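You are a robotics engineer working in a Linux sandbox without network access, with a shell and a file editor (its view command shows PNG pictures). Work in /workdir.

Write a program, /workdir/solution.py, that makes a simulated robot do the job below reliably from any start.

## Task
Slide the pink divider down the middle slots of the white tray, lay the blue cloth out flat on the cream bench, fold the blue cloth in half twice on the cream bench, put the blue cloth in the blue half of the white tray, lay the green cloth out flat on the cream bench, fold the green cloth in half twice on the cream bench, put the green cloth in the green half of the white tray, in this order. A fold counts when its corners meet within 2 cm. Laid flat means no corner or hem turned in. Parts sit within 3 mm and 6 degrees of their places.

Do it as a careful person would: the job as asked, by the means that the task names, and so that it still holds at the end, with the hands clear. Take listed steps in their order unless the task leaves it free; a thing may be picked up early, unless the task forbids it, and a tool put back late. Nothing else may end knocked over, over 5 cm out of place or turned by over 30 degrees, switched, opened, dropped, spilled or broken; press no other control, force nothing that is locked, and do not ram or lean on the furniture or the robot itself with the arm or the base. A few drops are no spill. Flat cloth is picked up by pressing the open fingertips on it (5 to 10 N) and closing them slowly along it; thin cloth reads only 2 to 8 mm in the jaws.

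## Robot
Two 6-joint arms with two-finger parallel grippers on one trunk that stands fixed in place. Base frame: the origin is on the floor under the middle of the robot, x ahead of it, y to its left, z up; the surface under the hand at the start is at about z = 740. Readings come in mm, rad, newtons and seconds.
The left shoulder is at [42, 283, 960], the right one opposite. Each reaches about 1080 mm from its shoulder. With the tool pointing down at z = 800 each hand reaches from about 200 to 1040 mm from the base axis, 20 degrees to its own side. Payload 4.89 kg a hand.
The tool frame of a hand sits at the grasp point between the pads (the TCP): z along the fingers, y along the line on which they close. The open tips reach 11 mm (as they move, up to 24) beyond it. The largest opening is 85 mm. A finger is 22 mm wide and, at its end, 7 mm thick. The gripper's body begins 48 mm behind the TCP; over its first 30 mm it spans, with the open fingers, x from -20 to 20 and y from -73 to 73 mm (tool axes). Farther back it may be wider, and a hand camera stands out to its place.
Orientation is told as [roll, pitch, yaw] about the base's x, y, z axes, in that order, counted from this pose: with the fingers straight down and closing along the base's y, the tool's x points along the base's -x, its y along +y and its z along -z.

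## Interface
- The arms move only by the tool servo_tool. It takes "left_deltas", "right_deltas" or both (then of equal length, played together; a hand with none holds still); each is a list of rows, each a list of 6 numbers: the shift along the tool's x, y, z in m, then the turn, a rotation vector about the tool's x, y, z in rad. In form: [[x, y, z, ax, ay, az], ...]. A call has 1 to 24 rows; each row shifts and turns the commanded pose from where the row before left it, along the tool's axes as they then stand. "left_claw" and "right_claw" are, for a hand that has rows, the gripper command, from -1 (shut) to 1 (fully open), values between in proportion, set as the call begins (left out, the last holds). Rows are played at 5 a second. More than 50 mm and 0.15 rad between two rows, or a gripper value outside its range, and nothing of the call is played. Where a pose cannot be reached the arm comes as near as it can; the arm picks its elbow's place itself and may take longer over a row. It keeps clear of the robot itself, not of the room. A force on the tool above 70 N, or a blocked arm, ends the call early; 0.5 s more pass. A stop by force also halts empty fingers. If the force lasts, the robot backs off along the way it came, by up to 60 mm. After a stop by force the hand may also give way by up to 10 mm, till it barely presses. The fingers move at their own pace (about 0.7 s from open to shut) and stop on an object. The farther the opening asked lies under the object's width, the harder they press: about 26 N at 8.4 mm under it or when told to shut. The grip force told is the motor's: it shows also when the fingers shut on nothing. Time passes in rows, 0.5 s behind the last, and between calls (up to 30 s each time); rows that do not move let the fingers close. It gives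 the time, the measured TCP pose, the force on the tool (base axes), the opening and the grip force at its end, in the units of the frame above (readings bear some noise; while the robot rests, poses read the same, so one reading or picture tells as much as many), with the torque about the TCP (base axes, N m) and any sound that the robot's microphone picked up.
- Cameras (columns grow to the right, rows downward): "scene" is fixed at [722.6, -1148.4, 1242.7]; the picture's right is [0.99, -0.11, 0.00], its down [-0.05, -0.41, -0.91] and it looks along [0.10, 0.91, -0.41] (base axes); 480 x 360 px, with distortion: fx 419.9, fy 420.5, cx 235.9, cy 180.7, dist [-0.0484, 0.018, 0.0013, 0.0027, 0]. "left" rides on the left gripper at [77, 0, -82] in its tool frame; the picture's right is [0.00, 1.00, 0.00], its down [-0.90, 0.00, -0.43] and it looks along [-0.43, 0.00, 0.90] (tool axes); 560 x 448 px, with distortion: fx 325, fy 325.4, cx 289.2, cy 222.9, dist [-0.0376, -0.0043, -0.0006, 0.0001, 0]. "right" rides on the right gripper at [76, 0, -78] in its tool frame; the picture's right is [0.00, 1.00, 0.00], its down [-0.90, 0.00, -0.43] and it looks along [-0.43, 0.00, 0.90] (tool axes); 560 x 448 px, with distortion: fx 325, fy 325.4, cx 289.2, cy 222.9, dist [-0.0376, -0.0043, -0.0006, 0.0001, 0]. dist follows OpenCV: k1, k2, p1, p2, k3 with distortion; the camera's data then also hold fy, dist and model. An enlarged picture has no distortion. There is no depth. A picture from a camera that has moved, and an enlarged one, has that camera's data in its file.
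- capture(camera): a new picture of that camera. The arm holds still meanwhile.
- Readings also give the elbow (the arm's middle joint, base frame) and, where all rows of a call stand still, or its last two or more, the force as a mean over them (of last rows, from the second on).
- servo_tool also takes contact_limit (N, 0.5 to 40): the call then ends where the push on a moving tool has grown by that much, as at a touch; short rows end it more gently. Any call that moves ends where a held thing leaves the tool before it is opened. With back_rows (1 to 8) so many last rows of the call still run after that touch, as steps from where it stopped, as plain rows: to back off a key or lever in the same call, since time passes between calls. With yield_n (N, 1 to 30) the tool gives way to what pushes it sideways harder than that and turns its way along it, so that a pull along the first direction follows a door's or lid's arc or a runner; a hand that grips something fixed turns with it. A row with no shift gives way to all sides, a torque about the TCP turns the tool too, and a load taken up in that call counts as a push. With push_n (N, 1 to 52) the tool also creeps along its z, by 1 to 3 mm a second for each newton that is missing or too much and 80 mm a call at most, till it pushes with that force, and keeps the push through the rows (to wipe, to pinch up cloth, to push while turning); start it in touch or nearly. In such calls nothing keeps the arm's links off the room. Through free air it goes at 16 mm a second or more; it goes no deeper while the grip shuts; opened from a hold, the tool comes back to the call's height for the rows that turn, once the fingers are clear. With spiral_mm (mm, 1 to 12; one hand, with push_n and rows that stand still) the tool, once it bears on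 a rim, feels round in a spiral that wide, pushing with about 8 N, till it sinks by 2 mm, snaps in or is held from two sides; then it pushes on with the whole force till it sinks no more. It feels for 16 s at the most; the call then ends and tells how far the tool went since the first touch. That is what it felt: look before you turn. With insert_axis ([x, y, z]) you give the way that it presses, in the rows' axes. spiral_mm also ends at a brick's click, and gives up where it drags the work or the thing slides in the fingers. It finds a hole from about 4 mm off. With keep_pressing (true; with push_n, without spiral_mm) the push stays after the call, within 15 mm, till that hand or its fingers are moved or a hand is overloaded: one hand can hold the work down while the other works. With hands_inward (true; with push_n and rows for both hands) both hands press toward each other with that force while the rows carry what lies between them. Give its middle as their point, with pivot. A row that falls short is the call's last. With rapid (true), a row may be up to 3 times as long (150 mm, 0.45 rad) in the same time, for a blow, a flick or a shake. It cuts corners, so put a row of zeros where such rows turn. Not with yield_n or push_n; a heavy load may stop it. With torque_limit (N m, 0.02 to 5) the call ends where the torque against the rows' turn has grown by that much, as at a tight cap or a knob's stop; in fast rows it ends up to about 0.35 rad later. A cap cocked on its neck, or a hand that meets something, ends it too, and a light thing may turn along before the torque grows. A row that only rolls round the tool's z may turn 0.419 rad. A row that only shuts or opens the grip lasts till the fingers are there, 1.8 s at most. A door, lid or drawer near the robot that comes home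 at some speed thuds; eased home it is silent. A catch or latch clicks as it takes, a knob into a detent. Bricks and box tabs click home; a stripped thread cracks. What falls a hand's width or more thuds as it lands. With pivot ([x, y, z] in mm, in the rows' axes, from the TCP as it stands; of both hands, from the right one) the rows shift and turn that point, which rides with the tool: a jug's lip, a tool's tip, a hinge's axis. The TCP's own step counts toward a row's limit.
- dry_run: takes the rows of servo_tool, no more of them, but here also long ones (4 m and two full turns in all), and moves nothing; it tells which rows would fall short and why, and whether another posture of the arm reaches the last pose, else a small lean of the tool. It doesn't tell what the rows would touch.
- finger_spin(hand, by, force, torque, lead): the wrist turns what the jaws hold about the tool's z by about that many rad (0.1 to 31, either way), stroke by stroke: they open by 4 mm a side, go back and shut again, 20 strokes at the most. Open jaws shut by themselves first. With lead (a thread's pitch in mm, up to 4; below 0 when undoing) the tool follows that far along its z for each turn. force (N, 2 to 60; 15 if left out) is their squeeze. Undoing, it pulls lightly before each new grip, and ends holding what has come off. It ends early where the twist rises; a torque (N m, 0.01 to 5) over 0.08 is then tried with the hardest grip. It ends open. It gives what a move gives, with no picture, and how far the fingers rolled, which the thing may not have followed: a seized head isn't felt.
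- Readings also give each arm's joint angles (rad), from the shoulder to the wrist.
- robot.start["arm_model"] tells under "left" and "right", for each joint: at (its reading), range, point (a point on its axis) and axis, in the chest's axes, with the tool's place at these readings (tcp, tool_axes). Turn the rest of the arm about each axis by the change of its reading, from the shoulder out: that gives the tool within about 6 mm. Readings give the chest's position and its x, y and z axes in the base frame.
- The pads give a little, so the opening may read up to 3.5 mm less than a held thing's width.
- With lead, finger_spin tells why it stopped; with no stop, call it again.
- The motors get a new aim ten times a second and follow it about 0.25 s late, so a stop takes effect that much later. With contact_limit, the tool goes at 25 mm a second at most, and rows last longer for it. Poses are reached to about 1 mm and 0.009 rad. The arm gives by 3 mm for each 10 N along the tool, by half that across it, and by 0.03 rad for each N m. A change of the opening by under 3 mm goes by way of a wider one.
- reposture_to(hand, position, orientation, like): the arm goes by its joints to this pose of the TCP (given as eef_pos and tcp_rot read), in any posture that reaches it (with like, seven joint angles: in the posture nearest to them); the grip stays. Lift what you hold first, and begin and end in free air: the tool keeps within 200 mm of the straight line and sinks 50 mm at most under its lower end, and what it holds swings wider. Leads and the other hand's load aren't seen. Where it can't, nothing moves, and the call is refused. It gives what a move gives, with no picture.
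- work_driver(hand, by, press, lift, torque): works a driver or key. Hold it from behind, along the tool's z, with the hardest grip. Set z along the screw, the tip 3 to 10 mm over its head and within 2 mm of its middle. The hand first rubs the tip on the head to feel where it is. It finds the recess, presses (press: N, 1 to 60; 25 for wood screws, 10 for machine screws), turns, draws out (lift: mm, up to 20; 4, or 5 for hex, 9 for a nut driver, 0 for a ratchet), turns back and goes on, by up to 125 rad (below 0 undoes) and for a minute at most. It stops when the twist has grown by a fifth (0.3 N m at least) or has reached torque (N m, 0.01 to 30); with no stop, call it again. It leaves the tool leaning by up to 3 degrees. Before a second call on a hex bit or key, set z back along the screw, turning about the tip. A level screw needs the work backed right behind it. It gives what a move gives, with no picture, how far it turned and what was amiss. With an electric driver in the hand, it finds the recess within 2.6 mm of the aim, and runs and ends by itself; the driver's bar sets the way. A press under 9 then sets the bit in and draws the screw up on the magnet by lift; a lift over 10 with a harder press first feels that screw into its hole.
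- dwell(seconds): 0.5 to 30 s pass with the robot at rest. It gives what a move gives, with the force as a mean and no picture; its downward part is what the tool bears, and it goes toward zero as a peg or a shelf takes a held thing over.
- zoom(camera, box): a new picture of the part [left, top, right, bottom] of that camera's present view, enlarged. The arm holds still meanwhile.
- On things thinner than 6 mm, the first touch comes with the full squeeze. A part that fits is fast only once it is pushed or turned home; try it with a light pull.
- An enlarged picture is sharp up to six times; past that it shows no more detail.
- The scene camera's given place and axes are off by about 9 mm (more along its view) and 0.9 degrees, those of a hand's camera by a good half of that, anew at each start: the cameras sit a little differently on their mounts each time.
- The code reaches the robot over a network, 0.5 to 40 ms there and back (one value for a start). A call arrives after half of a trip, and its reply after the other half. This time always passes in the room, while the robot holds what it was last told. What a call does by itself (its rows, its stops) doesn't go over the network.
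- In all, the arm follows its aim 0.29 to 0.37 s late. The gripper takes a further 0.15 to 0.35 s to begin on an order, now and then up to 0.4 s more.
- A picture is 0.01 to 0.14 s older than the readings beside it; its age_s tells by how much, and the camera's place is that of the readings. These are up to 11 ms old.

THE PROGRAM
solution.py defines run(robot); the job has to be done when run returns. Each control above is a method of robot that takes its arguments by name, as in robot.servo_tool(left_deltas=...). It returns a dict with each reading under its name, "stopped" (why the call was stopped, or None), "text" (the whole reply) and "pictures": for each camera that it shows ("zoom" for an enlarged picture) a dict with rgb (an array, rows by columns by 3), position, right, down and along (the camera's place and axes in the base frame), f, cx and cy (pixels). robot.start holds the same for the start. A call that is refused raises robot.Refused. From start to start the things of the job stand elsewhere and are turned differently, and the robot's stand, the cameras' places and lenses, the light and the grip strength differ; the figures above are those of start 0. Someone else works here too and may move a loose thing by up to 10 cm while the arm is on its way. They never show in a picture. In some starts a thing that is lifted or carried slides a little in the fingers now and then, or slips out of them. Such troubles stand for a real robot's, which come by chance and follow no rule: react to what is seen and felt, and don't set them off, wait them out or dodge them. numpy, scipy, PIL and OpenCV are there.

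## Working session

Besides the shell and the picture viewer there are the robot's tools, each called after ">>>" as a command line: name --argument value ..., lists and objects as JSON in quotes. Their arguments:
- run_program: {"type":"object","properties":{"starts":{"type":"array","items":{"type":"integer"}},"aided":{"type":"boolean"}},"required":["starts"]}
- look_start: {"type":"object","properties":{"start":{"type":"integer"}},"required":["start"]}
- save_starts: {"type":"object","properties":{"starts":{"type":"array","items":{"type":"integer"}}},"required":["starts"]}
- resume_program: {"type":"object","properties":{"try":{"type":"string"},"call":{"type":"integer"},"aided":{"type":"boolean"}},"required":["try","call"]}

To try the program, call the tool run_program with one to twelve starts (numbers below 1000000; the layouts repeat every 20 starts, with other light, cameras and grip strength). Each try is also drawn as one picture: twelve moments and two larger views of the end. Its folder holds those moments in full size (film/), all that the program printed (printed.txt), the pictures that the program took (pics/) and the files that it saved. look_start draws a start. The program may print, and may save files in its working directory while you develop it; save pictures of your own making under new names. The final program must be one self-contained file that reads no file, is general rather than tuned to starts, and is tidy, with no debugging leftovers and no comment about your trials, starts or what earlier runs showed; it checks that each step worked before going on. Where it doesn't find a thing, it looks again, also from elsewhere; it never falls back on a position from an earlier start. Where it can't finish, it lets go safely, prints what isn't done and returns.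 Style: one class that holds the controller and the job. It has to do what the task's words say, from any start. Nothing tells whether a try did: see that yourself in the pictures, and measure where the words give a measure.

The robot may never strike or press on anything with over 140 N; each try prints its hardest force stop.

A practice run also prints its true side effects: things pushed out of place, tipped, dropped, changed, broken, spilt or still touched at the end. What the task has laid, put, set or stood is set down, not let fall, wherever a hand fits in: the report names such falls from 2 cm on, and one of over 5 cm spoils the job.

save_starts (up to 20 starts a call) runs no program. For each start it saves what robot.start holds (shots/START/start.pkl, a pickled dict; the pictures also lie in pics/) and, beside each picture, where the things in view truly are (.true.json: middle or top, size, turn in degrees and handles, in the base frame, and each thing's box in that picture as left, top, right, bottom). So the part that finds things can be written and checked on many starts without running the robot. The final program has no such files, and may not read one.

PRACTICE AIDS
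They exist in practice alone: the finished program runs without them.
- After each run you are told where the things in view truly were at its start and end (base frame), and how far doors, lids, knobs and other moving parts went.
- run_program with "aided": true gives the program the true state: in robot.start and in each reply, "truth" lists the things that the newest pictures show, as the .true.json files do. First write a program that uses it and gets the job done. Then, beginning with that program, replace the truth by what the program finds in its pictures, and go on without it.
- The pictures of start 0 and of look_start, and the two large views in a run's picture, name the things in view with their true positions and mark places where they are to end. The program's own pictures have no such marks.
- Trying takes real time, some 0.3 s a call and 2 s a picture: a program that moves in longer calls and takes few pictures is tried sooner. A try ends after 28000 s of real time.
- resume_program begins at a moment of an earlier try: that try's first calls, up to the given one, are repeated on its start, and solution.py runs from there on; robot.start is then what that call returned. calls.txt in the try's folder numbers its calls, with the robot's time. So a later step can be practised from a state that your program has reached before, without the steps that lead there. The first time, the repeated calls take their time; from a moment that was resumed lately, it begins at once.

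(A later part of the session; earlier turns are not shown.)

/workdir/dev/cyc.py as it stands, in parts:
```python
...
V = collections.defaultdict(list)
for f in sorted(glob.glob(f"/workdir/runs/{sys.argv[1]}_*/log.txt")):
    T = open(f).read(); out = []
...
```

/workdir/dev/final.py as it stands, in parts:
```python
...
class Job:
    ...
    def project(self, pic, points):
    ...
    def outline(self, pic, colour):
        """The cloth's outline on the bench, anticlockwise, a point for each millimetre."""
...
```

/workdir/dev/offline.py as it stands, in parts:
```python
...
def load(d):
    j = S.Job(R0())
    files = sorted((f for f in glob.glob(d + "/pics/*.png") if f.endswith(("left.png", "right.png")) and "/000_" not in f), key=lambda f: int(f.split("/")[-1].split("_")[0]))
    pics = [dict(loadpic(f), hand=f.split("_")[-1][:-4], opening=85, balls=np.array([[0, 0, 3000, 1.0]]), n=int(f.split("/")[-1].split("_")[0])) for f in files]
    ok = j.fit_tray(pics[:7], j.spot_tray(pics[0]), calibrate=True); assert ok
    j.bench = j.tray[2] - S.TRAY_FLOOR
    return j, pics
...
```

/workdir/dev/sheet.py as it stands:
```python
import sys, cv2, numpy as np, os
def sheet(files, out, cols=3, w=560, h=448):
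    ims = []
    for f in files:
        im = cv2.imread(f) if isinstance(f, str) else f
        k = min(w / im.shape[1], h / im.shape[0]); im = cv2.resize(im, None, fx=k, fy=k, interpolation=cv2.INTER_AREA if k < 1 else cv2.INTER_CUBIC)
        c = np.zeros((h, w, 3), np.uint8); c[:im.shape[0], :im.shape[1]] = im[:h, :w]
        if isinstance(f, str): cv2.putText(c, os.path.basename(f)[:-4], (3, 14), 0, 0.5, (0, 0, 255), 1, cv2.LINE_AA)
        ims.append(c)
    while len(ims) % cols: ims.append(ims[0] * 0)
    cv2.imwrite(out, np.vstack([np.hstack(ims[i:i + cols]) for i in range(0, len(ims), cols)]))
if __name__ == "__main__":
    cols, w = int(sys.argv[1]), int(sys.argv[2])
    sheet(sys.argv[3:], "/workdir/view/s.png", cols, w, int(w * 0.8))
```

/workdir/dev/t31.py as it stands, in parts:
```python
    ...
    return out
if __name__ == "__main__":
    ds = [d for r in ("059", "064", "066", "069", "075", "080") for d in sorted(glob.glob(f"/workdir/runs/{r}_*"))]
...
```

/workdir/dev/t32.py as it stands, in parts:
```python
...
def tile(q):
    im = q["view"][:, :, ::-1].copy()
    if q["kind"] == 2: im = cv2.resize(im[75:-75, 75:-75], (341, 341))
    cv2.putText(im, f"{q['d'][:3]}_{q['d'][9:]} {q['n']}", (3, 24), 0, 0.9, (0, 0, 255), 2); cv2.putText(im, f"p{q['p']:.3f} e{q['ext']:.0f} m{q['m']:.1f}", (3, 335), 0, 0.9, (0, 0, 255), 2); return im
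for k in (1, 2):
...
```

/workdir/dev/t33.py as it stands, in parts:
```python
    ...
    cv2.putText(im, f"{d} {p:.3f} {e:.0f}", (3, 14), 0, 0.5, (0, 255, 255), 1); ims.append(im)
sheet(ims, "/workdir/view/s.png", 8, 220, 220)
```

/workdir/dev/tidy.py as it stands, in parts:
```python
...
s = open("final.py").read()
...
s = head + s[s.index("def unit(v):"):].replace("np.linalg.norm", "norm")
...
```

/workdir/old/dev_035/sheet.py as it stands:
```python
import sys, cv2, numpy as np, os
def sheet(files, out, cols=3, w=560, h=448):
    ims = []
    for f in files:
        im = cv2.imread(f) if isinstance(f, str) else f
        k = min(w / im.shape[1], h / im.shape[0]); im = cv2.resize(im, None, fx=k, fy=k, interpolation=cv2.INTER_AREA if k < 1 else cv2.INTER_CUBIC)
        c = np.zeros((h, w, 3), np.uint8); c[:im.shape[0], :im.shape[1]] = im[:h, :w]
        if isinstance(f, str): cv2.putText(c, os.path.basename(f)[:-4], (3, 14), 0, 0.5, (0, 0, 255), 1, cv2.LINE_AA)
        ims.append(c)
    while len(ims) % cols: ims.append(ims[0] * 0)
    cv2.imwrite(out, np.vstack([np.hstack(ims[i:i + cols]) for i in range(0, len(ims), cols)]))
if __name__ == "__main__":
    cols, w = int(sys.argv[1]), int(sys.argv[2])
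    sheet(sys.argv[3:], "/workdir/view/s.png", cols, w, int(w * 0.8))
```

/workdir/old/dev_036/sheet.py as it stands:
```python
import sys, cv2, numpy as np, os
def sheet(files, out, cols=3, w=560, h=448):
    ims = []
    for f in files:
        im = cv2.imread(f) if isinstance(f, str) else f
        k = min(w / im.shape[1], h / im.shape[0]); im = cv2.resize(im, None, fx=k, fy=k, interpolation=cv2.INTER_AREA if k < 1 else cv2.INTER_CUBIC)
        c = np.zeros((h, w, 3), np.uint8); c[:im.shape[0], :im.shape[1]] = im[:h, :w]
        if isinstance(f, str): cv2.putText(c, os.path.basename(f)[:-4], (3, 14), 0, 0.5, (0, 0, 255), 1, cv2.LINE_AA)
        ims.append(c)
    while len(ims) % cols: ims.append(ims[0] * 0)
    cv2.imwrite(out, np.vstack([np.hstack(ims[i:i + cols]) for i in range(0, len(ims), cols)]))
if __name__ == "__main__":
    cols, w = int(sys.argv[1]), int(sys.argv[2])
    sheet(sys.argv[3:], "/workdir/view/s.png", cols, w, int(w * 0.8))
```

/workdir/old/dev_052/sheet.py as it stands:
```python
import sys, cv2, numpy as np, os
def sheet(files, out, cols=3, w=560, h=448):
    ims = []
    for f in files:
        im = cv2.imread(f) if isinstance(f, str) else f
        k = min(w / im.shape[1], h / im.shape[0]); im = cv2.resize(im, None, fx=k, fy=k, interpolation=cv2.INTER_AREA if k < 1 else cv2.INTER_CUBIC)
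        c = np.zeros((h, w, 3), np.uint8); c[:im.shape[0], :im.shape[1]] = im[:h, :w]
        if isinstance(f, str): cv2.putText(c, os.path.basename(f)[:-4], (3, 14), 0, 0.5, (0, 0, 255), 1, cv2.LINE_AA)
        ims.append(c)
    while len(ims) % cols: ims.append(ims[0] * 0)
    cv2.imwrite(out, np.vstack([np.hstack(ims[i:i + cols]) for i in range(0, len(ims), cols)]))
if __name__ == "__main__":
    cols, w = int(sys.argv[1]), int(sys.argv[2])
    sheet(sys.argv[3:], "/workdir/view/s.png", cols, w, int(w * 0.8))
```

>>> run_program --starts '[413,414,415,416,417,418,419,420,421,422,423,424]'

```text
start 413: the program ran to its end; ended at 821 s after 534 calls; force stops 0; side effects: none; picture: runs/081_start413/film.png
truly, at the start (base frame, mm): pink divider middle [865.0, -55.0, 769.0], turned -103.0 degrees; blue cloth middle [591.0, 192.0, 758.0], its own corners [[541.0, 290.0, 742.0], [538.0, 196.0, 741.0], [584.0, 94.0, 741.0], [669.0, 233.0, 742.0]], 31% lying open; cream bench top [768.0, -76.0, 740.0], turned -90.0 degrees; blue half of the white tray top [582.0, -386.0, 743.0], turned -90.0 degrees; green cloth middle [808.0, 245.0, 755.0], its own corners [[793.0, 214.0, 745.0], [809.0, 119.0, 741.0], [855.0, 172.0, 741.0], [855.0, 357.0, 741.0]], 37% lying open; green half of the white tray top [774.0, -386.0, 743.0], turned -90.0 degrees; white cloth tray middle [678.0, -386.0, 758.0], turned -90.0 degrees
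truly, at the end (base frame, mm): pink divider middle [678.0, -387.0, 769.0], turned -90.0 degrees; blue cloth middle [582.0, -388.0, 748.0], its own corners [[520.0, -320.0, 748.0], [521.0, -322.0, 747.0], [517.0, -322.0, 745.0], [523.0, -323.0, 749.0]], 27% lying open; cream bench top [768.0, -76.0, 740.0], turned -90.0 degrees; blue half of the white tray top [582.0, -386.0, 743.0], turned -90.0 degrees; green cloth middle [776.0, -383.0, 746.0], its own corners [[712.0, -313.0, 745.0], [713.0, -322.0, 745.0], [711.0, -320.0, 750.0], [717.0, -315.0, 747.0]], 28% lying open; green half of the white tray top [774.0, -386.0, 743.0], turned -90.0 degrees; white cloth tray middle [678.0, -386.0, 758.0], turned -90.0 degrees; orange club t-shirt middle [671.0, 648.0, 785.0], its own corners (two of the hem, then the upper outer ends) [[630.0, 577.0, 742.0], [656.0, 616.0, 741.0], [789.0, 590.0, 745.0], [702.0, 583.0, 744.0]], the middle of its top edge [697.0, 646.0, 841.0], 14% lying open

start 414: the program ran to its end; ended at 849 s after 545 calls; force stops 0; side effects: none; picture: runs/081_start414/film.png
truly, at the start (base frame, mm): pink divider middle [899.0, -42.0, 769.0], turned -65.0 degrees; blue cloth middle [591.0, 192.0, 758.0], its own corners [[541.0, 290.0, 742.0], [538.0, 196.0, 741.0], [584.0, 94.0, 741.0], [669.0, 233.0, 742.0]], 31% lying open; cream bench top [768.0, -76.0, 740.0], turned -90.0 degrees; blue half of the white tray top [582.0, -386.0, 743.0], turned -90.0 degrees; green cloth middle [808.0, 245.0, 755.0], its own corners [[793.0, 214.0, 745.0], [809.0, 119.0, 741.0], [855.0, 172.0, 741.0], [855.0, 357.0, 741.0]], 37% lying open; green half of the white tray top [774.0, -386.0, 743.0], turned -90.0 degrees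; white cloth tray middle [678.0, -386.0, 758.0], turned -90.0 degrees
truly, at the end (base frame, mm): pink divider middle [679.0, -385.0, 769.0], turned 90.0 degrees; blue cloth middle [587.0, -386.0, 747.0], its own corners [[523.0, -317.0, 748.0], [529.0, -318.0, 747.0], [523.0, -321.0, 745.0], [523.0, -326.0, 748.0]], 27% lying open; cream bench top [768.0, -76.0, 740.0], turned -90.0 degrees; blue half of the white tray top [583.0, -386.0, 743.0], turned -90.0 degrees; green cloth middle [777.0, -384.0, 747.0], its own corners [[712.0, -316.0, 748.0], [717.0, -317.0, 745.0], [717.0, -322.0, 745.0], [714.0, -323.0, 749.0]], 27% lying open; green half of the white tray top [775.0, -386.0, 743.0], turned -90.0 degrees; white cloth tray middle [679.0, -386.0, 758.0], turned -90.0 degrees; orange club t-shirt middle [671.0, 648.0, 785.0], its own corners (two of the hem, then the upper outer ends) [[630.0, 577.0, 742.0], [656.0, 616.0, 741.0], [789.0, 590.0, 745.0], [702.0, 583.0, 744.0]], the middle of its top edge [697.0, 646.0, 841.0], 14% lying open

start 415: the program ran to its end; ended at 746 s after 464 calls; force stops 0; side effects: none; picture: runs/081_start415/film.png
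truly, at the start (base frame, mm): pink divider middle [904.0, -150.0, 769.0], turned -108.0 degrees; blue cloth middle [591.0, 192.0, 758.0], its own corners [[541.0, 289.0, 742.0], [538.0, 195.0, 741.0], [585.0, 93.0, 741.0], [669.0, 233.0, 742.0]], 31% lying open; cream bench top [768.0, -76.0, 740.0], turned -90.0 degrees; blue half of the white tray top [582.0, -386.0, 743.0], turned -90.0 degrees; green cloth middle [808.0, 244.0, 755.0], its own corners [[793.0, 214.0, 745.0], [809.0, 119.0, 741.0], [855.0, 172.0, 741.0], [855.0, 356.0, 741.0]], 37% lying open; green half of the white tray top [774.0, -386.0, 743.0], turned -90.0 degrees; white cloth tray middle [678.0, -386.0, 758.0], turned -90.0 degrees
truly, at the end (base frame, mm): pink divider middle [678.0, -384.0, 769.0], turned -90.0 degrees; blue cloth middle [584.0, -384.0, 747.0], its own corners [[522.0, -319.0, 745.0], [522.0, -321.0, 754.0], [521.0, -315.0, 747.0], [521.0, -320.0, 746.0]], 27% lying open; cream bench top [768.0, -76.0, 740.0], turned -90.0 degrees; blue half of the white tray top [583.0, -385.0, 743.0], turned -90.0 degrees; green cloth middle [778.0, -386.0, 747.0], its own corners [[713.0, -319.0, 749.0], [717.0, -324.0, 746.0], [716.0, -322.0, 745.0], [714.0, -323.0, 750.0]], 27% lying open; green half of the white tray top [775.0, -385.0, 743.0], turned -90.0 degrees; white cloth tray middle [679.0, -385.0, 758.0], turned -90.0 degrees; orange club t-shirt middle [671.0, 648.0, 785.0], its own corners (two of the hem, then the upper outer ends) [[630.0, 577.0, 742.0], [657.0, 615.0, 741.0], [790.0, 589.0, 745.0], [702.0, 582.0, 744.0]], the middle of its top edge [697.0, 645.0, 841.0], 14% lying open

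start 416: the program ran to its end; ended at 674 s after 423 calls; force stops 0; side effects: none; picture: runs/081_start416/film.png
truly, at the start (base frame, mm): pink divider middle [868.0, -57.0, 769.0], turned -105.0 degrees; blue cloth middle [591.0, 192.0, 758.0], its own corners [[541.0, 289.0, 742.0], [538.0, 195.0, 741.0], [585.0, 93.0, 741.0], [669.0, 233.0, 742.0]], 31% lying open; cream bench top [768.0, -76.0, 740.0], turned -90.0 degrees; blue half of the white tray top [582.0, -386.0, 743.0], turned -90.0 degrees; green cloth middle [808.0, 244.0, 755.0], its own corners [[793.0, 214.0, 745.0], [809.0, 119.0, 741.0], [855.0, 172.0, 741.0], [855.0, 356.0, 741.0]], 37% lying open; green half of the white tray top [774.0, -386.0, 743.0], turned -90.0 degrees; white cloth tray middle [678.0, -386.0, 758.0], turned -90.0 degrees; wooden stand middle [868.0, -57.0, 749.0], turned -105.0 degrees
truly, at the end (base frame, mm): pink divider middle [678.0, -385.0, 769.0], turned -90.0 degrees; blue cloth middle [583.0, -385.0, 746.0], its own corners [[522.0, -314.0, 746.0], [523.0, -319.0, 745.0], [518.0, -321.0, 747.0], [522.0, -316.0, 747.0]], 27% lying open; cream bench top [768.0, -76.0, 740.0], turned -90.0 degrees; blue half of the white tray top [582.0, -385.0, 743.0], turned -90.0 degrees; green cloth middle [776.0, -383.0, 747.0], its own corners [[713.0, -319.0, 745.0], [721.0, -322.0, 745.0], [712.0, -315.0, 750.0], [716.0, -313.0, 747.0]], 26% lying open; green half of the white tray top [774.0, -384.0, 743.0], turned -90.0 degrees; white cloth tray middle [678.0, -384.0, 758.0], turned -90.0 degrees; orange club t-shirt middle [671.0, 648.0, 785.0], its own corners (two of the hem, then the upper outer ends) [[630.0, 577.0, 742.0],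 [657.0, 615.0, 741.0], [790.0, 589.0, 745.0], [702.0, 582.0, 744.0]], the middle of its top edge [697.0, 645.0, 841.0], 14% lying open

start 417: the program ran to its end; ended at 845 s after 526 calls; force stops 0; side effects: none; picture: runs/081_start417/film.png
truly, at the start (base frame, mm): pink divider middle [871.0, -8.0, 769.0], turned -120.0 degrees; blue cloth middle [591.0, 192.0, 758.0], its own corners [[541.0, 290.0, 742.0], [538.0, 196.0, 741.0], [584.0, 94.0, 741.0], [669.0, 233.0, 742.0]], 31% lying open; cream bench top [768.0, -76.0, 740.0], turned -90.0 degrees; blue half of the white tray top [582.0, -386.0, 743.0], turned -90.0 degrees; green cloth middle [808.0, 245.0, 755.0], its own corners [[793.0, 214.0, 745.0], [809.0, 119.0, 741.0], [855.0, 172.0, 741.0], [855.0, 357.0, 741.0]], 37% lying open; green half of the white tray top [774.0, -386.0, 743.0], turned -90.0 degrees; white cloth tray middle [678.0, -386.0, 758.0], turned -90.0 degrees; orange club t-shirt middle [671.0, 648.0, 785.0], its own corners (two of the hem, then the upper outer ends) [[630.0, 577.0, 742.0], [656.0, 616.0, 741.0], [789.0, 590.0, 745.0], [702.0, 583.0, 744.0]], the middle of its top edge [697.0, 646.0, 841.0], 14% lying open; wooden stand middle [871.0, -8.0, 749.0], turned -120.0 degrees
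truly, at the end (base frame, mm): pink divider middle [678.0, -383.0, 769.0], turned -89.0 degrees; blue cloth middle [583.0, -386.0, 747.0], its own corners [[521.0, -319.0, 746.0], [520.0, -323.0, 752.0], [520.0, -317.0, 749.0], [522.0, -320.0, 747.0]], 27% lying open; cream bench top [768.0, -76.0, 740.0], turned -90.0 degrees; blue half of the white tray top [583.0, -384.0, 743.0], turned -90.0 degrees; green cloth middle [777.0, -381.0, 748.0], its own corners [[713.0, -316.0, 745.0], [716.0, -315.0, 745.0], [710.0, -317.0, 749.0], [716.0, -317.0, 746.0]], 26% lying open; green half of the white tray top [775.0, -383.0, 743.0], turned -90.0 degrees; white cloth tray middle [679.0, -384.0, 758.0], turned -90.0 degrees; orange club t-shirt middle [671.0, 648.0, 785.0], its own corners (two of the hem, then the upper outer ends) [[630.0, 577.0, 742.0], [656.0, 616.0, 741.0], [789.0, 590.0, 745.0], [702.0, 583.0, 744.0]], the middle of its top edge [697.0, 646.0, 841.0], 14% lying open

start 418: the program ran to its end; ended at 833 s after 520 calls; force stops 0; side effects: none; picture: runs/081_start418/film.png
truly, at the start (base frame, mm): pink divider middle [857.0, 9.0, 769.0], turned -75.0 degrees; blue cloth middle [591.0, 192.0, 758.0], its own corners [[541.0, 290.0, 742.0], [538.0, 196.0, 741.0], [584.0, 94.0, 741.0], [669.0, 233.0, 742.0]], 31% lying open; cream bench top [768.0, -76.0, 740.0], turned -90.0 degrees; blue half of the white tray top [582.0, -386.0, 743.0], turned -90.0 degrees; green cloth middle [808.0, 245.0, 755.0], its own corners [[793.0, 214.0, 745.0], [809.0, 119.0, 741.0], [855.0, 172.0, 741.0], [855.0, 357.0, 741.0]], 37% lying open; green half of the white tray top [774.0, -386.0, 743.0], turned -90.0 degrees; white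 cloth tray middle [678.0, -386.0, 758.0], turned -90.0 degrees; wooden stand middle [857.0, 9.0, 749.0], turned -75.0 degrees
truly, at the end (base frame, mm): pink divider middle [678.0, -386.0, 769.0], turned -90.0 degrees; blue cloth middle [582.0, -385.0, 747.0], its own corners [[517.0, -317.0, 747.0], [520.0, -322.0, 746.0], [520.0, -322.0, 745.0], [518.0, -323.0, 748.0]], 27% lying open; cream bench top [768.0, -76.0, 740.0], turned -90.0 degrees; blue half of the white tray top [582.0, -386.0, 743.0], turned -90.0 degrees; green cloth middle [776.0, -384.0, 747.0], its own corners [[712.0, -318.0, 747.0], [715.0, -322.0, 746.0], [714.0, -318.0, 745.0], [716.0, -322.0, 748.0]], 27% lying open; green half of the white tray top [774.0, -386.0, 743.0], turned -90.0 degrees; white cloth tray middle [678.0, -386.0, 758.0], turned -90.0 degrees; orange club t-shirt middle [671.0, 648.0, 785.0], its own corners (two of the hem, then the upper outer ends) [[630.0, 577.0, 742.0], [656.0, 616.0, 741.0], [789.0, 590.0, 745.0], [702.0, 583.0, 744.0]], the middle of its top edge [697.0, 646.0, 841.0], 14% lying open

start 419: the program ran to its end; ended at 920 s after 577 calls; force stops 0; side effects: none; picture: runs/081_start419/film.png
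truly, at the start (base frame, mm): pink divider middle [870.0, -97.0, 769.0], turned -83.0 degrees; blue cloth middle [591.0, 192.0, 758.0], its own corners [[541.0, 290.0, 742.0], [538.0, 196.0, 741.0], [584.0, 94.0, 741.0], [669.0, 233.0, 742.0]], 31% lying open; cream bench top [768.0, -76.0, 740.0], turned -90.0 degrees; blue half of the white tray top [582.0, -386.0, 743.0], turned -90.0 degrees; green cloth middle [808.0, 245.0, 755.0], its own corners [[793.0, 214.0, 745.0], [809.0, 119.0, 741.0], [855.0, 172.0, 741.0], [855.0, 357.0, 741.0]], 37% lying open; green half of the white tray top [774.0, -386.0, 743.0], turned -90.0 degrees; white cloth tray middle [678.0, -386.0, 758.0], turned -90.0 degrees
truly, at the end (base frame, mm): pink divider middle [677.0, -385.0, 769.0], turned -90.0 degrees; blue cloth middle [579.0, -387.0, 746.0], its own corners [[513.0, -326.0, 747.0], [519.0, -316.0, 746.0], [519.0, -316.0, 745.0], [521.0, -321.0, 745.0]], 27% lying open; cream bench top [768.0, -76.0, 740.0], turned -90.0 degrees; blue half of the white tray top [581.0, -385.0, 743.0], turned -90.0 degrees; green cloth middle [774.0, -384.0, 746.0], its own corners [[712.0, -315.0, 745.0], [716.0, -321.0, 745.0], [712.0, -319.0, 751.0], [716.0, -315.0, 746.0]], 27% lying open; green half of the white tray top [773.0, -384.0, 743.0], turned -90.0 degrees; white cloth tray middle [677.0, -385.0, 758.0], turned -90.0 degrees; orange club t-shirt middle [671.0, 648.0, 785.0], its own corners (two of the hem, then the upper outer ends) [[630.0, 577.0, 742.0], [656.0, 616.0, 741.0], [789.0, 590.0, 745.0], [702.0, 583.0, 744.0]], the middle of its top edge [697.0, 646.0, 841.0], 14% lying open

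start 420: the program ran to its end; ended at 757 s after 465 calls; force stops 0; side effects: none; picture: runs/081_start420/film.png
truly, at the start (base frame, mm): pink divider middle [882.0, -98.0, 769.0], turned -117.0 degrees; blue cloth middle [591.0, 192.0, 758.0], its own corners [[541.0, 289.0, 742.0], [538.0, 195.0, 741.0], [585.0, 93.0, 741.0], [669.0, 233.0, 742.0]], 31% lying open; cream bench top [768.0, -76.0, 740.0], turned -90.0 degrees; blue half of the white tray top [582.0, -386.0, 743.0], turned -90.0 degrees; green cloth middle [808.0, 244.0, 755.0], its own corners [[793.0, 214.0, 745.0], [809.0, 119.0, 741.0], [855.0, 172.0, 741.0], [855.0, 356.0, 741.0]], 37% lying open; green half of the white tray top [774.0, -386.0, 743.0], turned -90.0 degrees; white cloth tray middle [678.0, -386.0, 758.0], turned -90.0 degrees; orange club t-shirt middle [671.0, 648.0, 785.0], its own corners (two of the hem, then the upper outer ends) [[630.0, 577.0, 742.0], [657.0, 615.0, 741.0], [790.0, 589.0, 745.0], [702.0, 582.0, 744.0]], the middle of its top edge [697.0, 645.0, 841.0], 14% lying open; wooden stand middle [882.0, -98.0, 749.0], turned -117.0 degrees
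truly, at the end (base frame, mm): pink divider middle [677.0, -385.0, 769.0], turned -90.0 degrees; blue cloth middle [584.0, -388.0, 747.0], its own corners [[519.0, -320.0, 749.0], [519.0, -325.0, 746.0], [520.0, -325.0, 745.0], [521.0, -328.0, 749.0]], 26% lying open; cream bench top [768.0, -76.0, 740.0], turned -90.0 degrees; blue half of the white tray top [582.0, -385.0, 743.0], turned -90.0 degrees; green cloth middle [779.0, -382.0, 747.0], its own corners [[719.0, -314.0, 745.0], [715.0, -318.0, 748.0], [716.0, -312.0, 745.0], [717.0, -320.0, 745.0]], 26% lying open; green half of the white tray top [774.0, -385.0, 743.0], turned -90.0 degrees; white cloth tray middle [678.0, -385.0, 758.0], turned -90.0 degrees; orange club t-shirt middle [671.0, 648.0, 785.0], its own corners (two of the hem, then the upper outer ends) [[630.0, 577.0, 742.0], [657.0, 615.0, 741.0], [790.0, 589.0, 745.0], [702.0, 582.0, 744.0]], the middle of its top edge [697.0, 645.0, 841.0], 14% lying open

start 421: the program ran to its end; ended at 770 s after 504 calls; force stops 0; side effects: none; picture: runs/081_start421/film.png
truly, at the start (base frame, mm): pink divider middle [885.0, -176.0, 769.0], turned -54.0 degrees; blue cloth middle [591.0, 192.0, 758.0], its own corners [[541.0, 289.0, 742.0], [538.0, 195.0, 741.0], [585.0, 93.0, 741.0], [669.0, 233.0, 742.0]], 31% lying open; cream bench top [768.0, -76.0, 740.0], turned -90.0 degrees; blue half of the white tray top [582.0, -386.0, 743.0], turned -90.0 degrees; green cloth middle [808.0, 244.0, 755.0], its own corners [[793.0, 214.0, 745.0], [809.0, 119.0, 741.0], [855.0, 172.0, 741.0], [855.0, 356.0, 741.0]], 37% lying open; green half of the white tray top [774.0, -386.0, 743.0], turned -90.0 degrees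; white cloth tray middle [678.0, -386.0, 758.0], turned -90.0 degrees
truly, at the end (base frame, mm): pink divider middle [678.0, -386.0, 769.0], turned -90.0 degrees; blue cloth middle [582.0, -389.0, 746.0], its own corners [[520.0, -324.0, 747.0], [525.0, -318.0, 746.0], [521.0, -321.0, 746.0], [521.0, -324.0, 745.0]], 27% lying open; cream bench top [768.0, -76.0, 740.0], turned -90.0 degrees; blue half of the white tray top [582.0, -385.0, 743.0], turned -90.0 degrees; green cloth middle [778.0, -386.0, 747.0], its own corners [[718.0, -313.0, 749.0], [718.0, -318.0, 746.0], [718.0, -318.0, 745.0], [720.0, -323.0, 749.0]], 27% lying open; green half of the white tray top [774.0, -385.0, 743.0], turned -90.0 degrees; white cloth tray middle [678.0, -385.0, 758.0], turned -90.0 degrees; orange club t-shirt middle [671.0, 648.0, 785.0], its own corners (two of the hem, then the upper outer ends) [[630.0, 577.0, 742.0], [657.0, 615.0, 741.0], [790.0, 589.0, 745.0], [702.0, 582.0, 744.0]], the middle of its top edge [697.0, 645.0, 841.0], 14% lying open

start 422: the program ran to its end; ended at 1053 s after 671 calls; force stops 0; side effects: none; picture: runs/081_start422/film.png
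truly, at the start (base frame, mm): pink divider middle [886.0, -69.0, 769.0], turned -53.0 degrees; blue cloth middle [591.0, 192.0, 758.0], its own corners [[541.0, 289.0, 742.0], [538.0, 195.0, 741.0], [585.0, 93.0, 741.0], [669.0, 233.0, 742.0]], 31% lying open; cream bench top [768.0, -76.0, 740.0], turned -90.0 degrees; blue half of the white tray top [582.0, -386.0, 743.0], turned -90.0 degrees; green cloth middle [808.0, 244.0, 755.0], its own corners [[793.0, 214.0, 745.0], [809.0, 119.0, 741.0], [855.0, 172.0, 741.0], [855.0, 356.0, 741.0]], 37% lying open; green half of the white tray top [774.0, -386.0, 743.0], turned -90.0 degrees; white cloth tray middle [678.0, -386.0, 758.0], turned -90.0 degrees; orange club t-shirt middle [671.0, 648.0, 785.0], its own corners (two of the hem, then the upper outer ends) [[630.0, 577.0, 742.0], [657.0, 615.0, 741.0], [790.0, 589.0, 745.0], [702.0, 582.0, 744.0]], the middle of its top edge [697.0, 645.0, 841.0], 14% lying open
truly, at the end (base frame, mm): pink divider middle [679.0, -385.0, 769.0], turned -90.0 degrees; blue cloth middle [584.0, -384.0, 747.0], its own corners [[523.0, -319.0, 745.0], [520.0, -322.0, 751.0], [520.0, -315.0, 746.0], [522.0, -320.0, 745.0]], 26% lying open; cream bench top [768.0, -76.0, 740.0], turned -90.0 degrees; blue half of the white tray top [582.0, -386.0, 743.0], turned -90.0 degrees; green cloth middle [778.0, -387.0, 747.0], its own corners [[715.0, -320.0, 752.0], [716.0, -328.0, 755.0], [716.0, -321.0, 746.0], [718.0, -322.0, 750.0]], 26% lying open; green half of the white tray top [774.0, -386.0, 743.0], turned -90.0 degrees; white cloth tray middle [678.0, -386.0, 758.0], turned -90.0 degrees; orange club t-shirt middle [671.0, 648.0, 785.0], its own corners (two of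 the hem, then the upper outer ends) [[630.0, 577.0, 742.0], [657.0, 615.0, 741.0], [790.0, 589.0, 745.0], [702.0, 582.0, 744.0]], the middle of its top edge [697.0, 645.0, 841.0], 14% lying open

start 423: the program ran to its end; ended at 712 s after 447 calls; force stops 0; side effects: none; picture: runs/081_start423/film.png
truly, at the start (base frame, mm): pink divider middle [910.0, -87.0, 769.0], turned -82.0 degrees; blue cloth middle [591.0, 192.0, 758.0], its own corners [[541.0, 289.0, 742.0], [538.0, 195.0, 741.0], [585.0, 93.0, 741.0], [669.0, 233.0, 742.0]], 31% lying open; cream bench top [768.0, -76.0, 740.0], turned -90.0 degrees; blue half of the white tray top [582.0, -386.0, 743.0], turned -90.0 degrees; green cloth middle [808.0, 244.0, 755.0], its own corners [[793.0, 214.0, 745.0], [809.0, 119.0, 741.0], [855.0, 172.0, 741.0], [855.0, 356.0, 741.0]], 37% lying open; green half of the white tray top [774.0, -386.0, 743.0], turned -90.0 degrees; white cloth tray middle [678.0, -386.0, 758.0], turned -90.0 degrees
truly, at the end (base frame, mm): pink divider middle [679.0, -384.0, 769.0], turned -90.0 degrees; blue cloth middle [584.0, -383.0, 747.0], its own corners [[519.0, -321.0, 747.0], [522.0, -316.0, 747.0], [521.0, -315.0, 746.0], [525.0, -316.0, 745.0]], 27% lying open; cream bench top [768.0, -76.0, 740.0], turned -90.0 degrees; blue half of the white tray top [583.0, -384.0, 743.0], turned -90.0 degrees; green cloth middle [778.0, -386.0, 747.0], its own corners [[713.0, -317.0, 749.0], [715.0, -324.0, 746.0], [715.0, -322.0, 745.0], [713.0, -329.0, 748.0]], 27% lying open; green half of the white tray top [775.0, -384.0, 743.0], turned -90.0 degrees; white cloth tray middle [679.0, -384.0, 758.0], turned -90.0 degrees; orange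 club t-shirt middle [671.0, 648.0, 785.0], its own corners (two of the hem, then the upper outer ends) [[630.0, 577.0, 742.0], [657.0, 615.0, 741.0], [790.0, 589.0, 745.0], [702.0, 582.0, 744.0]], the middle of its top edge [697.0, 645.0, 841.0], 14% lying open

start 424: the program ran to its end; ended at 1122 s after 713 calls; force stops 0; side effects: none; picture: runs/081_start424/film.png
truly, at the start (base frame, mm): pink divider middle [907.0, -119.0, 769.0], turned -115.0 degrees; blue cloth middle [591.0, 192.0, 758.0], its own corners [[541.0, 290.0, 742.0], [538.0, 196.0, 741.0], [584.0, 94.0, 741.0], [669.0, 233.0, 742.0]], 31% lying open; cream bench top [768.0, -76.0, 740.0], turned -90.0 degrees; blue half of the white tray top [582.0, -386.0, 743.0], turned -90.0 degrees; green cloth middle [808.0, 245.0, 755.0], its own corners [[793.0, 214.0, 745.0], [809.0, 119.0, 741.0], [855.0, 172.0, 741.0], [855.0, 357.0, 741.0]], 37% lying open; green half of the white tray top [774.0, -386.0, 743.0], turned -90.0 degrees; white cloth tray middle [678.0, -386.0, 758.0], turned -90.0 degrees; wooden stand middle [907.0, -119.0, 749.0], turned -115.0 degrees
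truly, at the end (base frame, mm): pink divider middle [677.0, -385.0, 769.0], turned -90.0 degrees; blue cloth middle [584.0, -386.0, 748.0], its own corners [[521.0, -316.0, 748.0], [525.0, -318.0, 747.0], [519.0, -320.0, 745.0], [523.0, -323.0, 749.0]], 27% lying open; cream bench top [768.0, -76.0, 740.0], turned -90.0 degrees; blue half of the white tray top [582.0, -385.0, 743.0], turned -90.0 degrees; green cloth middle [776.0, -384.0, 746.0], its own corners [[715.0, -317.0, 745.0], [712.0, -323.0, 745.0], [711.0, -320.0, 751.0], [715.0, -319.0, 747.0]], 28% lying open; green half of the white tray top [774.0, -386.0, 743.0], turned -90.0 degrees; white cloth tray middle [678.0, -385.0, 758.0], turned -90.0 degrees; orange club t-shirt middle [671.0, 648.0, 785.0], its own corners (two of the hem, then the upper outer ends) [[630.0, 577.0, 742.0], [656.0, 616.0, 741.0], [789.0, 590.0, 745.0], [702.0, 583.0, 744.0]], the middle of its top edge [697.0, 646.0, 841.0], 14% lying open
```

```bash
cd /workdir/dev; cp final.py ../old/final_081.py; cat > t34.py <<'E'
from t31 import *
if __name__ == "__main__":
    ds = sorted(glob.glob(f"/workdir/runs/{sys.argv[1]}_*"))
    with Pool() as P: res = P.map(one, ds, 1)
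    ims = []
    for Q in res:
        for col in S.COLOURS:
            A = [q for q in Q if q["col"] == col]
            flats = [q for q in A if q["kind"] == 0 and q["c"][:, 0].min() > 452]
            flat = flats[-1]; halves = [q for q in A if q["kind"] == 1 and q["n"] > flat["n"] and q["c"][:, 0].min() > 452]; packs = [q for q in A if q["kind"] == 2 and q["n"] > flat["n"] and q["c"][:, 0].min() > 452]
            print(flat["d"], col, flat["n"], flat["sides"].round(0), round(flat["m"], 1), "minx", flat["c"][:, 0].min().round(), "|", halves[-1]["sides"].round(0), round(halves[-1]["m"], 1), "|", packs[-1]["sides"].round(0), round(packs[-1]["m"], 1))
            for q in (flat, halves[-1]):
                im = q["view"][:, :, ::-1].copy(); cv2.putText(im, f"{q['d'][9:]} {q['n']}", (3, 24), 0, 0.9, (0, 0, 255), 2); ims.append(im)
    sheet(ims, "/workdir/view/s.png", 8, 220, 220)
E
OMP_NUM_THREADS=1 python3 t34.py 081; cat ../runs/081_*/printed.txt | head
```

```text
081_start413 blue 153 [266. 267. 269. 272.] 6.8 minx 496.0 | [133. 135. 271. 277.] 5.3 | [135. 136. 140. 140.] 4.1
081_start413 green 449 [268. 268. 270. 271.] 8.8 minx 493.0 | [133. 135. 270. 279.] 6.1 | [133. 138. 139. 140.] 2.8
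081_start414 blue 238 [265. 267. 269. 271.] 8.5 minx 496.0 | [132. 133. 271. 275.] 7.2 | [136. 136. 138. 139.] 2.9
081_start414 green 460 [267. 268. 268. 272.] 6.8 minx 486.0 | [135. 136. 273. 274.] 3.6 | [136. 139. 139. 142.] 2.6
081_start415 blue 154 [266. 268. 268. 269.] 8.7 minx 496.0 | [134. 134. 267. 274.] 4.7 | [135. 137. 138. 140.] 2.3
081_start415 green 378 [266. 268. 269. 276.] 8.1 minx 493.0 | [135. 136. 272. 275.] 2.7 | [137. 138. 140. 140.] 3.0
081_start416 blue 129 [264. 266. 266. 270.] 8.8 minx 496.0 | [132. 133. 268. 275.] 5.0 | [134. 136. 137. 137.] 2.8
081_start416 green 330 [264. 267. 268. 272.] 7.1 minx 496.0 | [134. 135. 272. 280.] 3.5 | [138. 139. 139. 140.] 2.7
081_start417 blue 155 [266. 267. 267. 269.] 5.9 minx 502.0 | [132. 133. 269. 274.] 3.0 | [133. 134. 138. 138.] 3.2
081_start417 green 431 [264. 265. 268. 268.] 8.8 minx 497.0 | [133. 133. 267. 277.] 7.0 | [125. 135. 138. 138.] 6.1
081_start418 blue 206 [266. 268. 269. 272.] 5.6 minx 499.0 | [132. 134. 272. 274.] 3.6 | [133. 136. 137. 137.] 3.4
081_start418 green 424 [266. 267. 268. 271.] 7.7 minx 497.0 | [132. 133. 268. 274.] 3.7 | [135. 135. 136. 140.] 3.1
081_start419 blue 181 [264. 268. 269. 274.] 8.9 minx 496.0 | [134. 138. 269. 276.] 5.7 | [138. 139. 139. 141.] 4.1
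081_start419 green 484 [269. 269. 270. 271.] 11.5 minx 494.0 | [133. 134. 267. 278.] 6.4 | [136. 140. 140. 140.] 3.0
081_start420 blue 155 [265. 267. 269. 271.] 6.6 minx 501.0 | [131. 134. 273. 274.] 4.5 | [135. 138. 139. 140.] 2.6
081_start420 green 379 [266. 269. 269. 273.] 7.3 minx 498.0 | [134. 136. 273. 275.] 3.9 | [138. 138. 139. 142.] 3.5
081_start421 blue 129 [264. 267. 268. 271.] 7.7 minx 498.0 | [131. 134. 267. 279.] 5.6 | [136. 136. 137. 138.] 2.7
081_start421 green 414 [267. 269. 271. 273.] 5.3 minx 498.0 | [135. 136. 273. 276.] 2.8 | [136. 137. 140. 140.] 2.6
081_start422 blue 154 [266. 267. 268. 270.] 6.4 minx 502.0 | [133. 133. 270. 274.] 2.9 | [134. 135. 138. 139.] 2.8
081_start422 green 590 [265. 266. 267. 272.] 8.8 minx 501.0 | [133. 134. 271. 273.] 4.9 | [135. 136. 137. 139.] 2.8
081_start423 blue 129 [260. 266. 267. 270.] 7.6 minx 498.0 | [131. 133. 265. 277.] 4.9 | [135. 135. 136. 137.] 2.8
081_start423 green 357 [264. 265. 269. 272.] 8.1 minx 497.0 | [134. 135. 271. 275.] 2.7 | [136. 137. 140. 141.] 4.0
081_start424 blue 155 [266. 268. 269. 272.] 7.1 minx 497.0 | [132. 134. 273. 277.] 5.2 | [137. 137. 138. 140.] 2.7
081_start424 green 635 [266. 266. 268. 272.] 10.8 minx 489.0 | [132. 134. 274. 279.] 7.0 | [137. 138. 138. 140.] 2.5
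```

View /workdir/view/s.png

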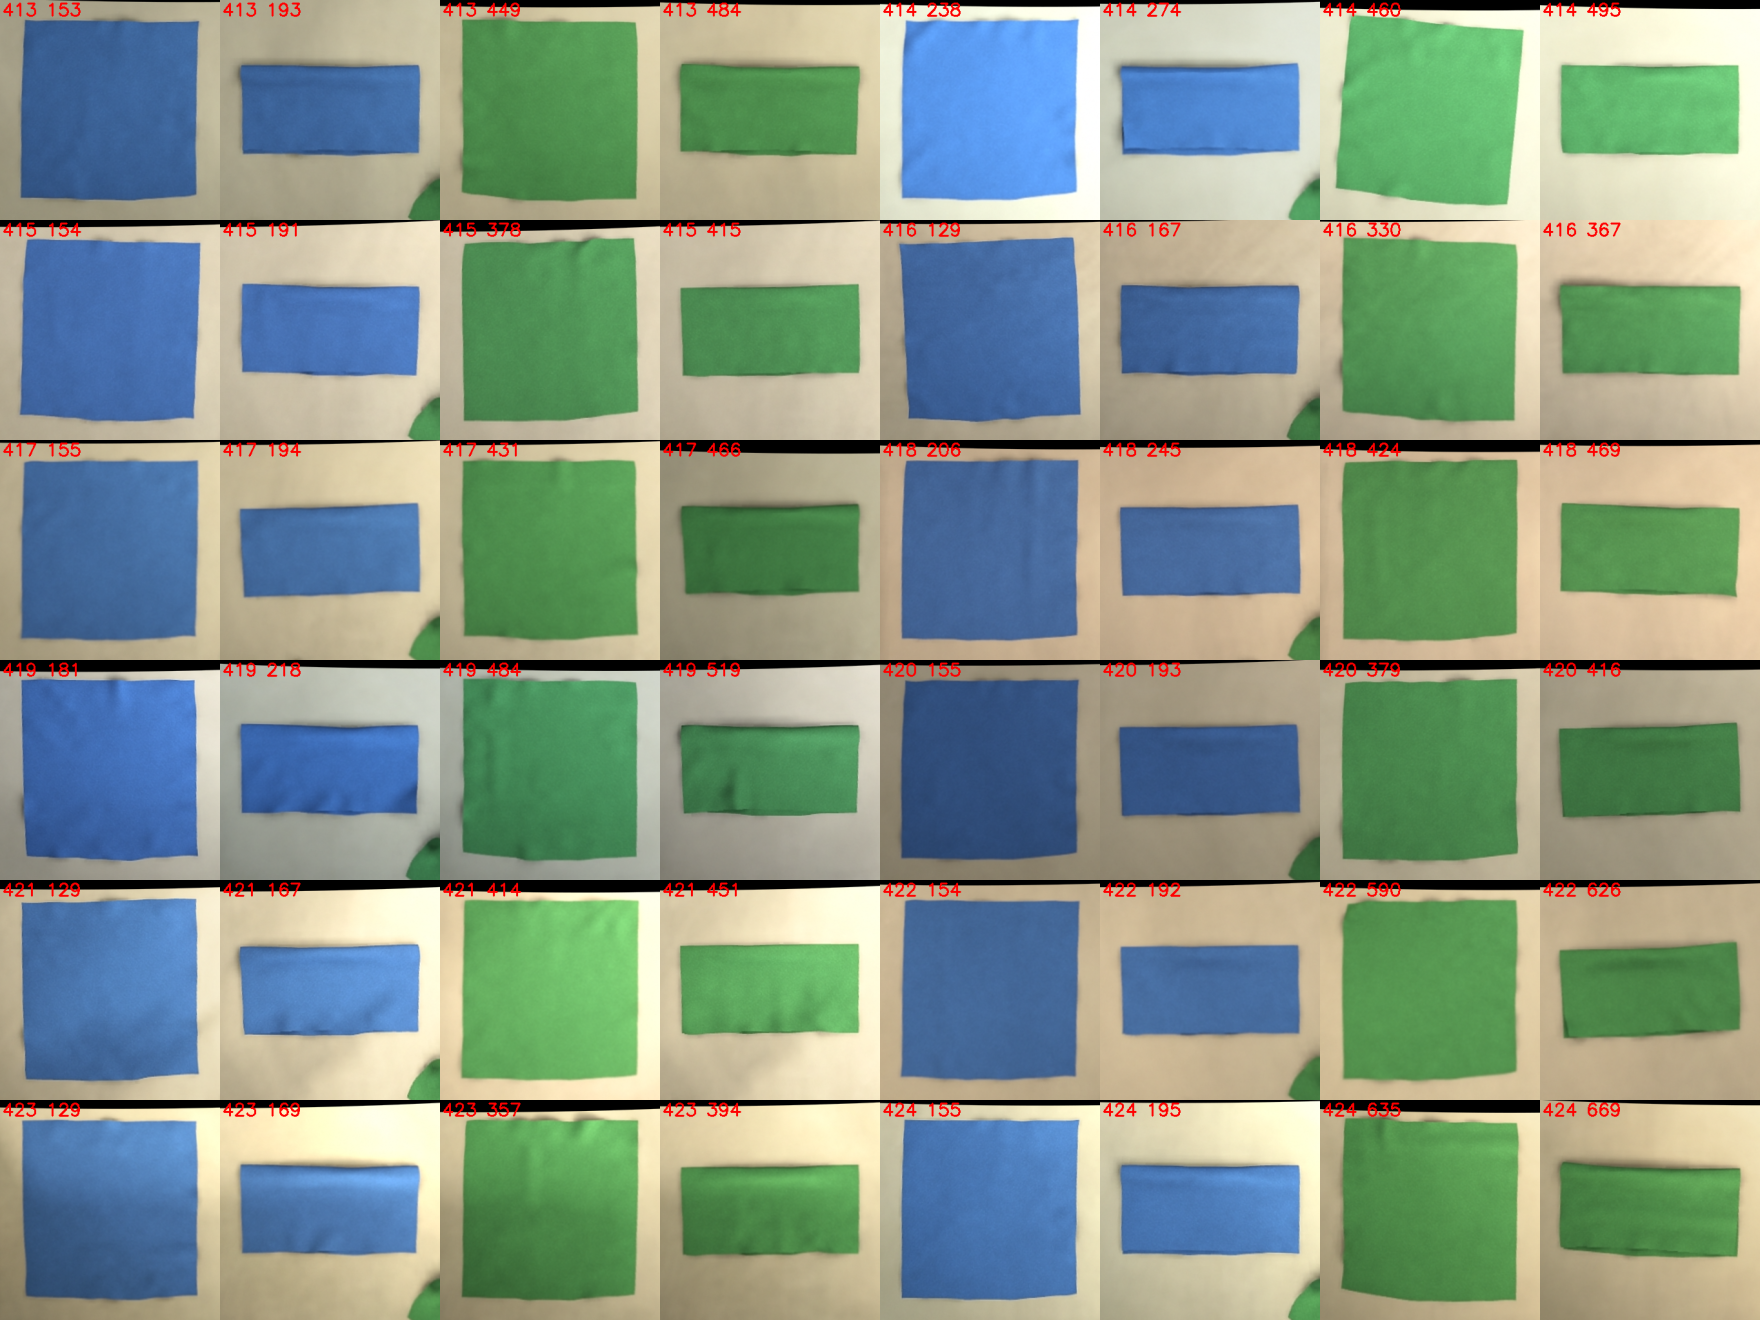

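```bash
cd /workdir/dev; cat > t35.py <<'E'
from offline import *
j, pics = load("/workdir/runs/081_start422"); ims = []
for p in pics:
    if 560 <= p["n"] <= 626:
        try: ring = j.outline(p, "green")
        except RuntimeError: continue
        c = ring[np.argmin((-1 if p["n"] > 610 else 1) * ring[:, 0] + ring[:, 1])]; uv = j.project(p, c)
        im = cv2.resize(cv2.getRectSubPix(p["rgb"][:, :, ::-1].copy(), (70, 70), tuple(uv.tolist())), (330, 330), interpolation=cv2.INTER_CUBIC)
        cv2.putText(im, str(p["n"]), (3, 24), 0, 0.9, (0, 255, 255), 2); ims.append(im)
ims = ims[-6:]
j, pics = load("/workdir/runs/081_start414")
for p in pics[11:29]:
    im = p["rgb"][:, :, ::-1].copy(); cv2.putText(im, str(p["n"]), (3, 44), 0, 1.6, (0, 255, 255), 3); ims.append(im)
sheet(ims, "/workdir/view/s.png", 6, 290, 260)
for d in sorted(glob.glob("/workdir/runs/081_*")):
    j, pics = load(d); print(d[-3:], [(p["n"], p["hand"][0], int(p["position"][2])) for p in pics[11:21]])
E
python3 t35.py
```

```text
413 [(30, 'r', 1211), (32, 'r', 976), (34, 'r', 1003), (37, 'r', 921), (45, 'l', 1025), (47, 'r', 953), (58, 'r', 1041), (61, 'r', 1212), (63, 'r', 978), (65, 'r', 1010)]
414 [(30, 'r', 1211), (32, 'r', 978), (34, 'r', 987), (37, 'r', 918), (47, 'r', 1042), (50, 'r', 1209), (52, 'r', 977), (54, 'r', 1012), (77, 'r', 1211), (80, 'r', 977)]
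415 [(30, 'r', 1211), (32, 'r', 978), (34, 'r', 1000), (37, 'r', 922), (45, 'l', 1022), (47, 'r', 953), (58, 'r', 1041), (61, 'r', 1210), (63, 'r', 978), (65, 'r', 1009)]
416 [(30, 'r', 1209), (32, 'r', 978), (34, 'r', 1001), (37, 'r', 920), (45, 'l', 1022), (47, 'r', 953), (58, 'r', 1039), (61, 'r', 1211), (63, 'r', 975), (65, 'r', 1010)]
417 [(30, 'r', 1209), (32, 'r', 977), (34, 'r', 1002), (37, 'r', 899), (45, 'l', 1023), (47, 'r', 932), (58, 'r', 1039), (61, 'r', 1211), (63, 'r', 979), (65, 'r', 1008)]
418 [(30, 'r', 1209), (32, 'r', 981), (34, 'r', 993), (37, 'r', 921), (45, 'l', 1024), (47, 'r', 953), (58, 'r', 1040), (61, 'r', 1212), (63, 'r', 977), (65, 'r', 1009)]
419 [(30, 'r', 1211), (32, 'r', 979), (34, 'r', 1003), (37, 'r', 919), (45, 'l', 1024), (47, 'r', 953), (58, 'r', 1040), (61, 'r', 1211), (63, 'r', 981), (65, 'r', 1012)]
420 [(30, 'r', 1209), (32, 'r', 978), (34, 'r', 1006), (37, 'r', 921), (45, 'l', 1025), (47, 'r', 951), (58, 'r', 1039), (61, 'r', 1211), (63, 'r', 981), (65, 'r', 1009)]
421 [(30, 'r', 1210), (32, 'r', 979), (34, 'r', 1002), (37, 'r', 920), (45, 'l', 1022), (47, 'r', 955), (58, 'r', 1042), (61, 'r', 1211), (63, 'r', 977), (65, 'r', 1014)]
422 [(30, 'r', 1209), (32, 'r', 979), (34, 'r', 995), (37, 'r', 921), (45, 'l', 1024), (47, 'r', 955), (58, 'r', 1041), (61, 'r', 1210), (63, 'r', 980), (65, 'r', 1013)]
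423 [(30, 'r', 1210), (32, 'r', 981), (34, 'r', 994), (37, 'r', 898), (45, 'l', 1023), (47, 'r', 931), (58, 'r', 1041), (61, 'r', 1212), (63, 'r', 978), (65, 'r', 1012)]
424 [(30, 'r', 1211), (32, 'r', 981), (34, 'r', 1000), (37, 'r', 921), (45, 'l', 1024), (47, 'r', 954), (58, 'r', 1041), (61, 'r', 1212), (63, 'r', 977), (65, 'r', 1011)]
```

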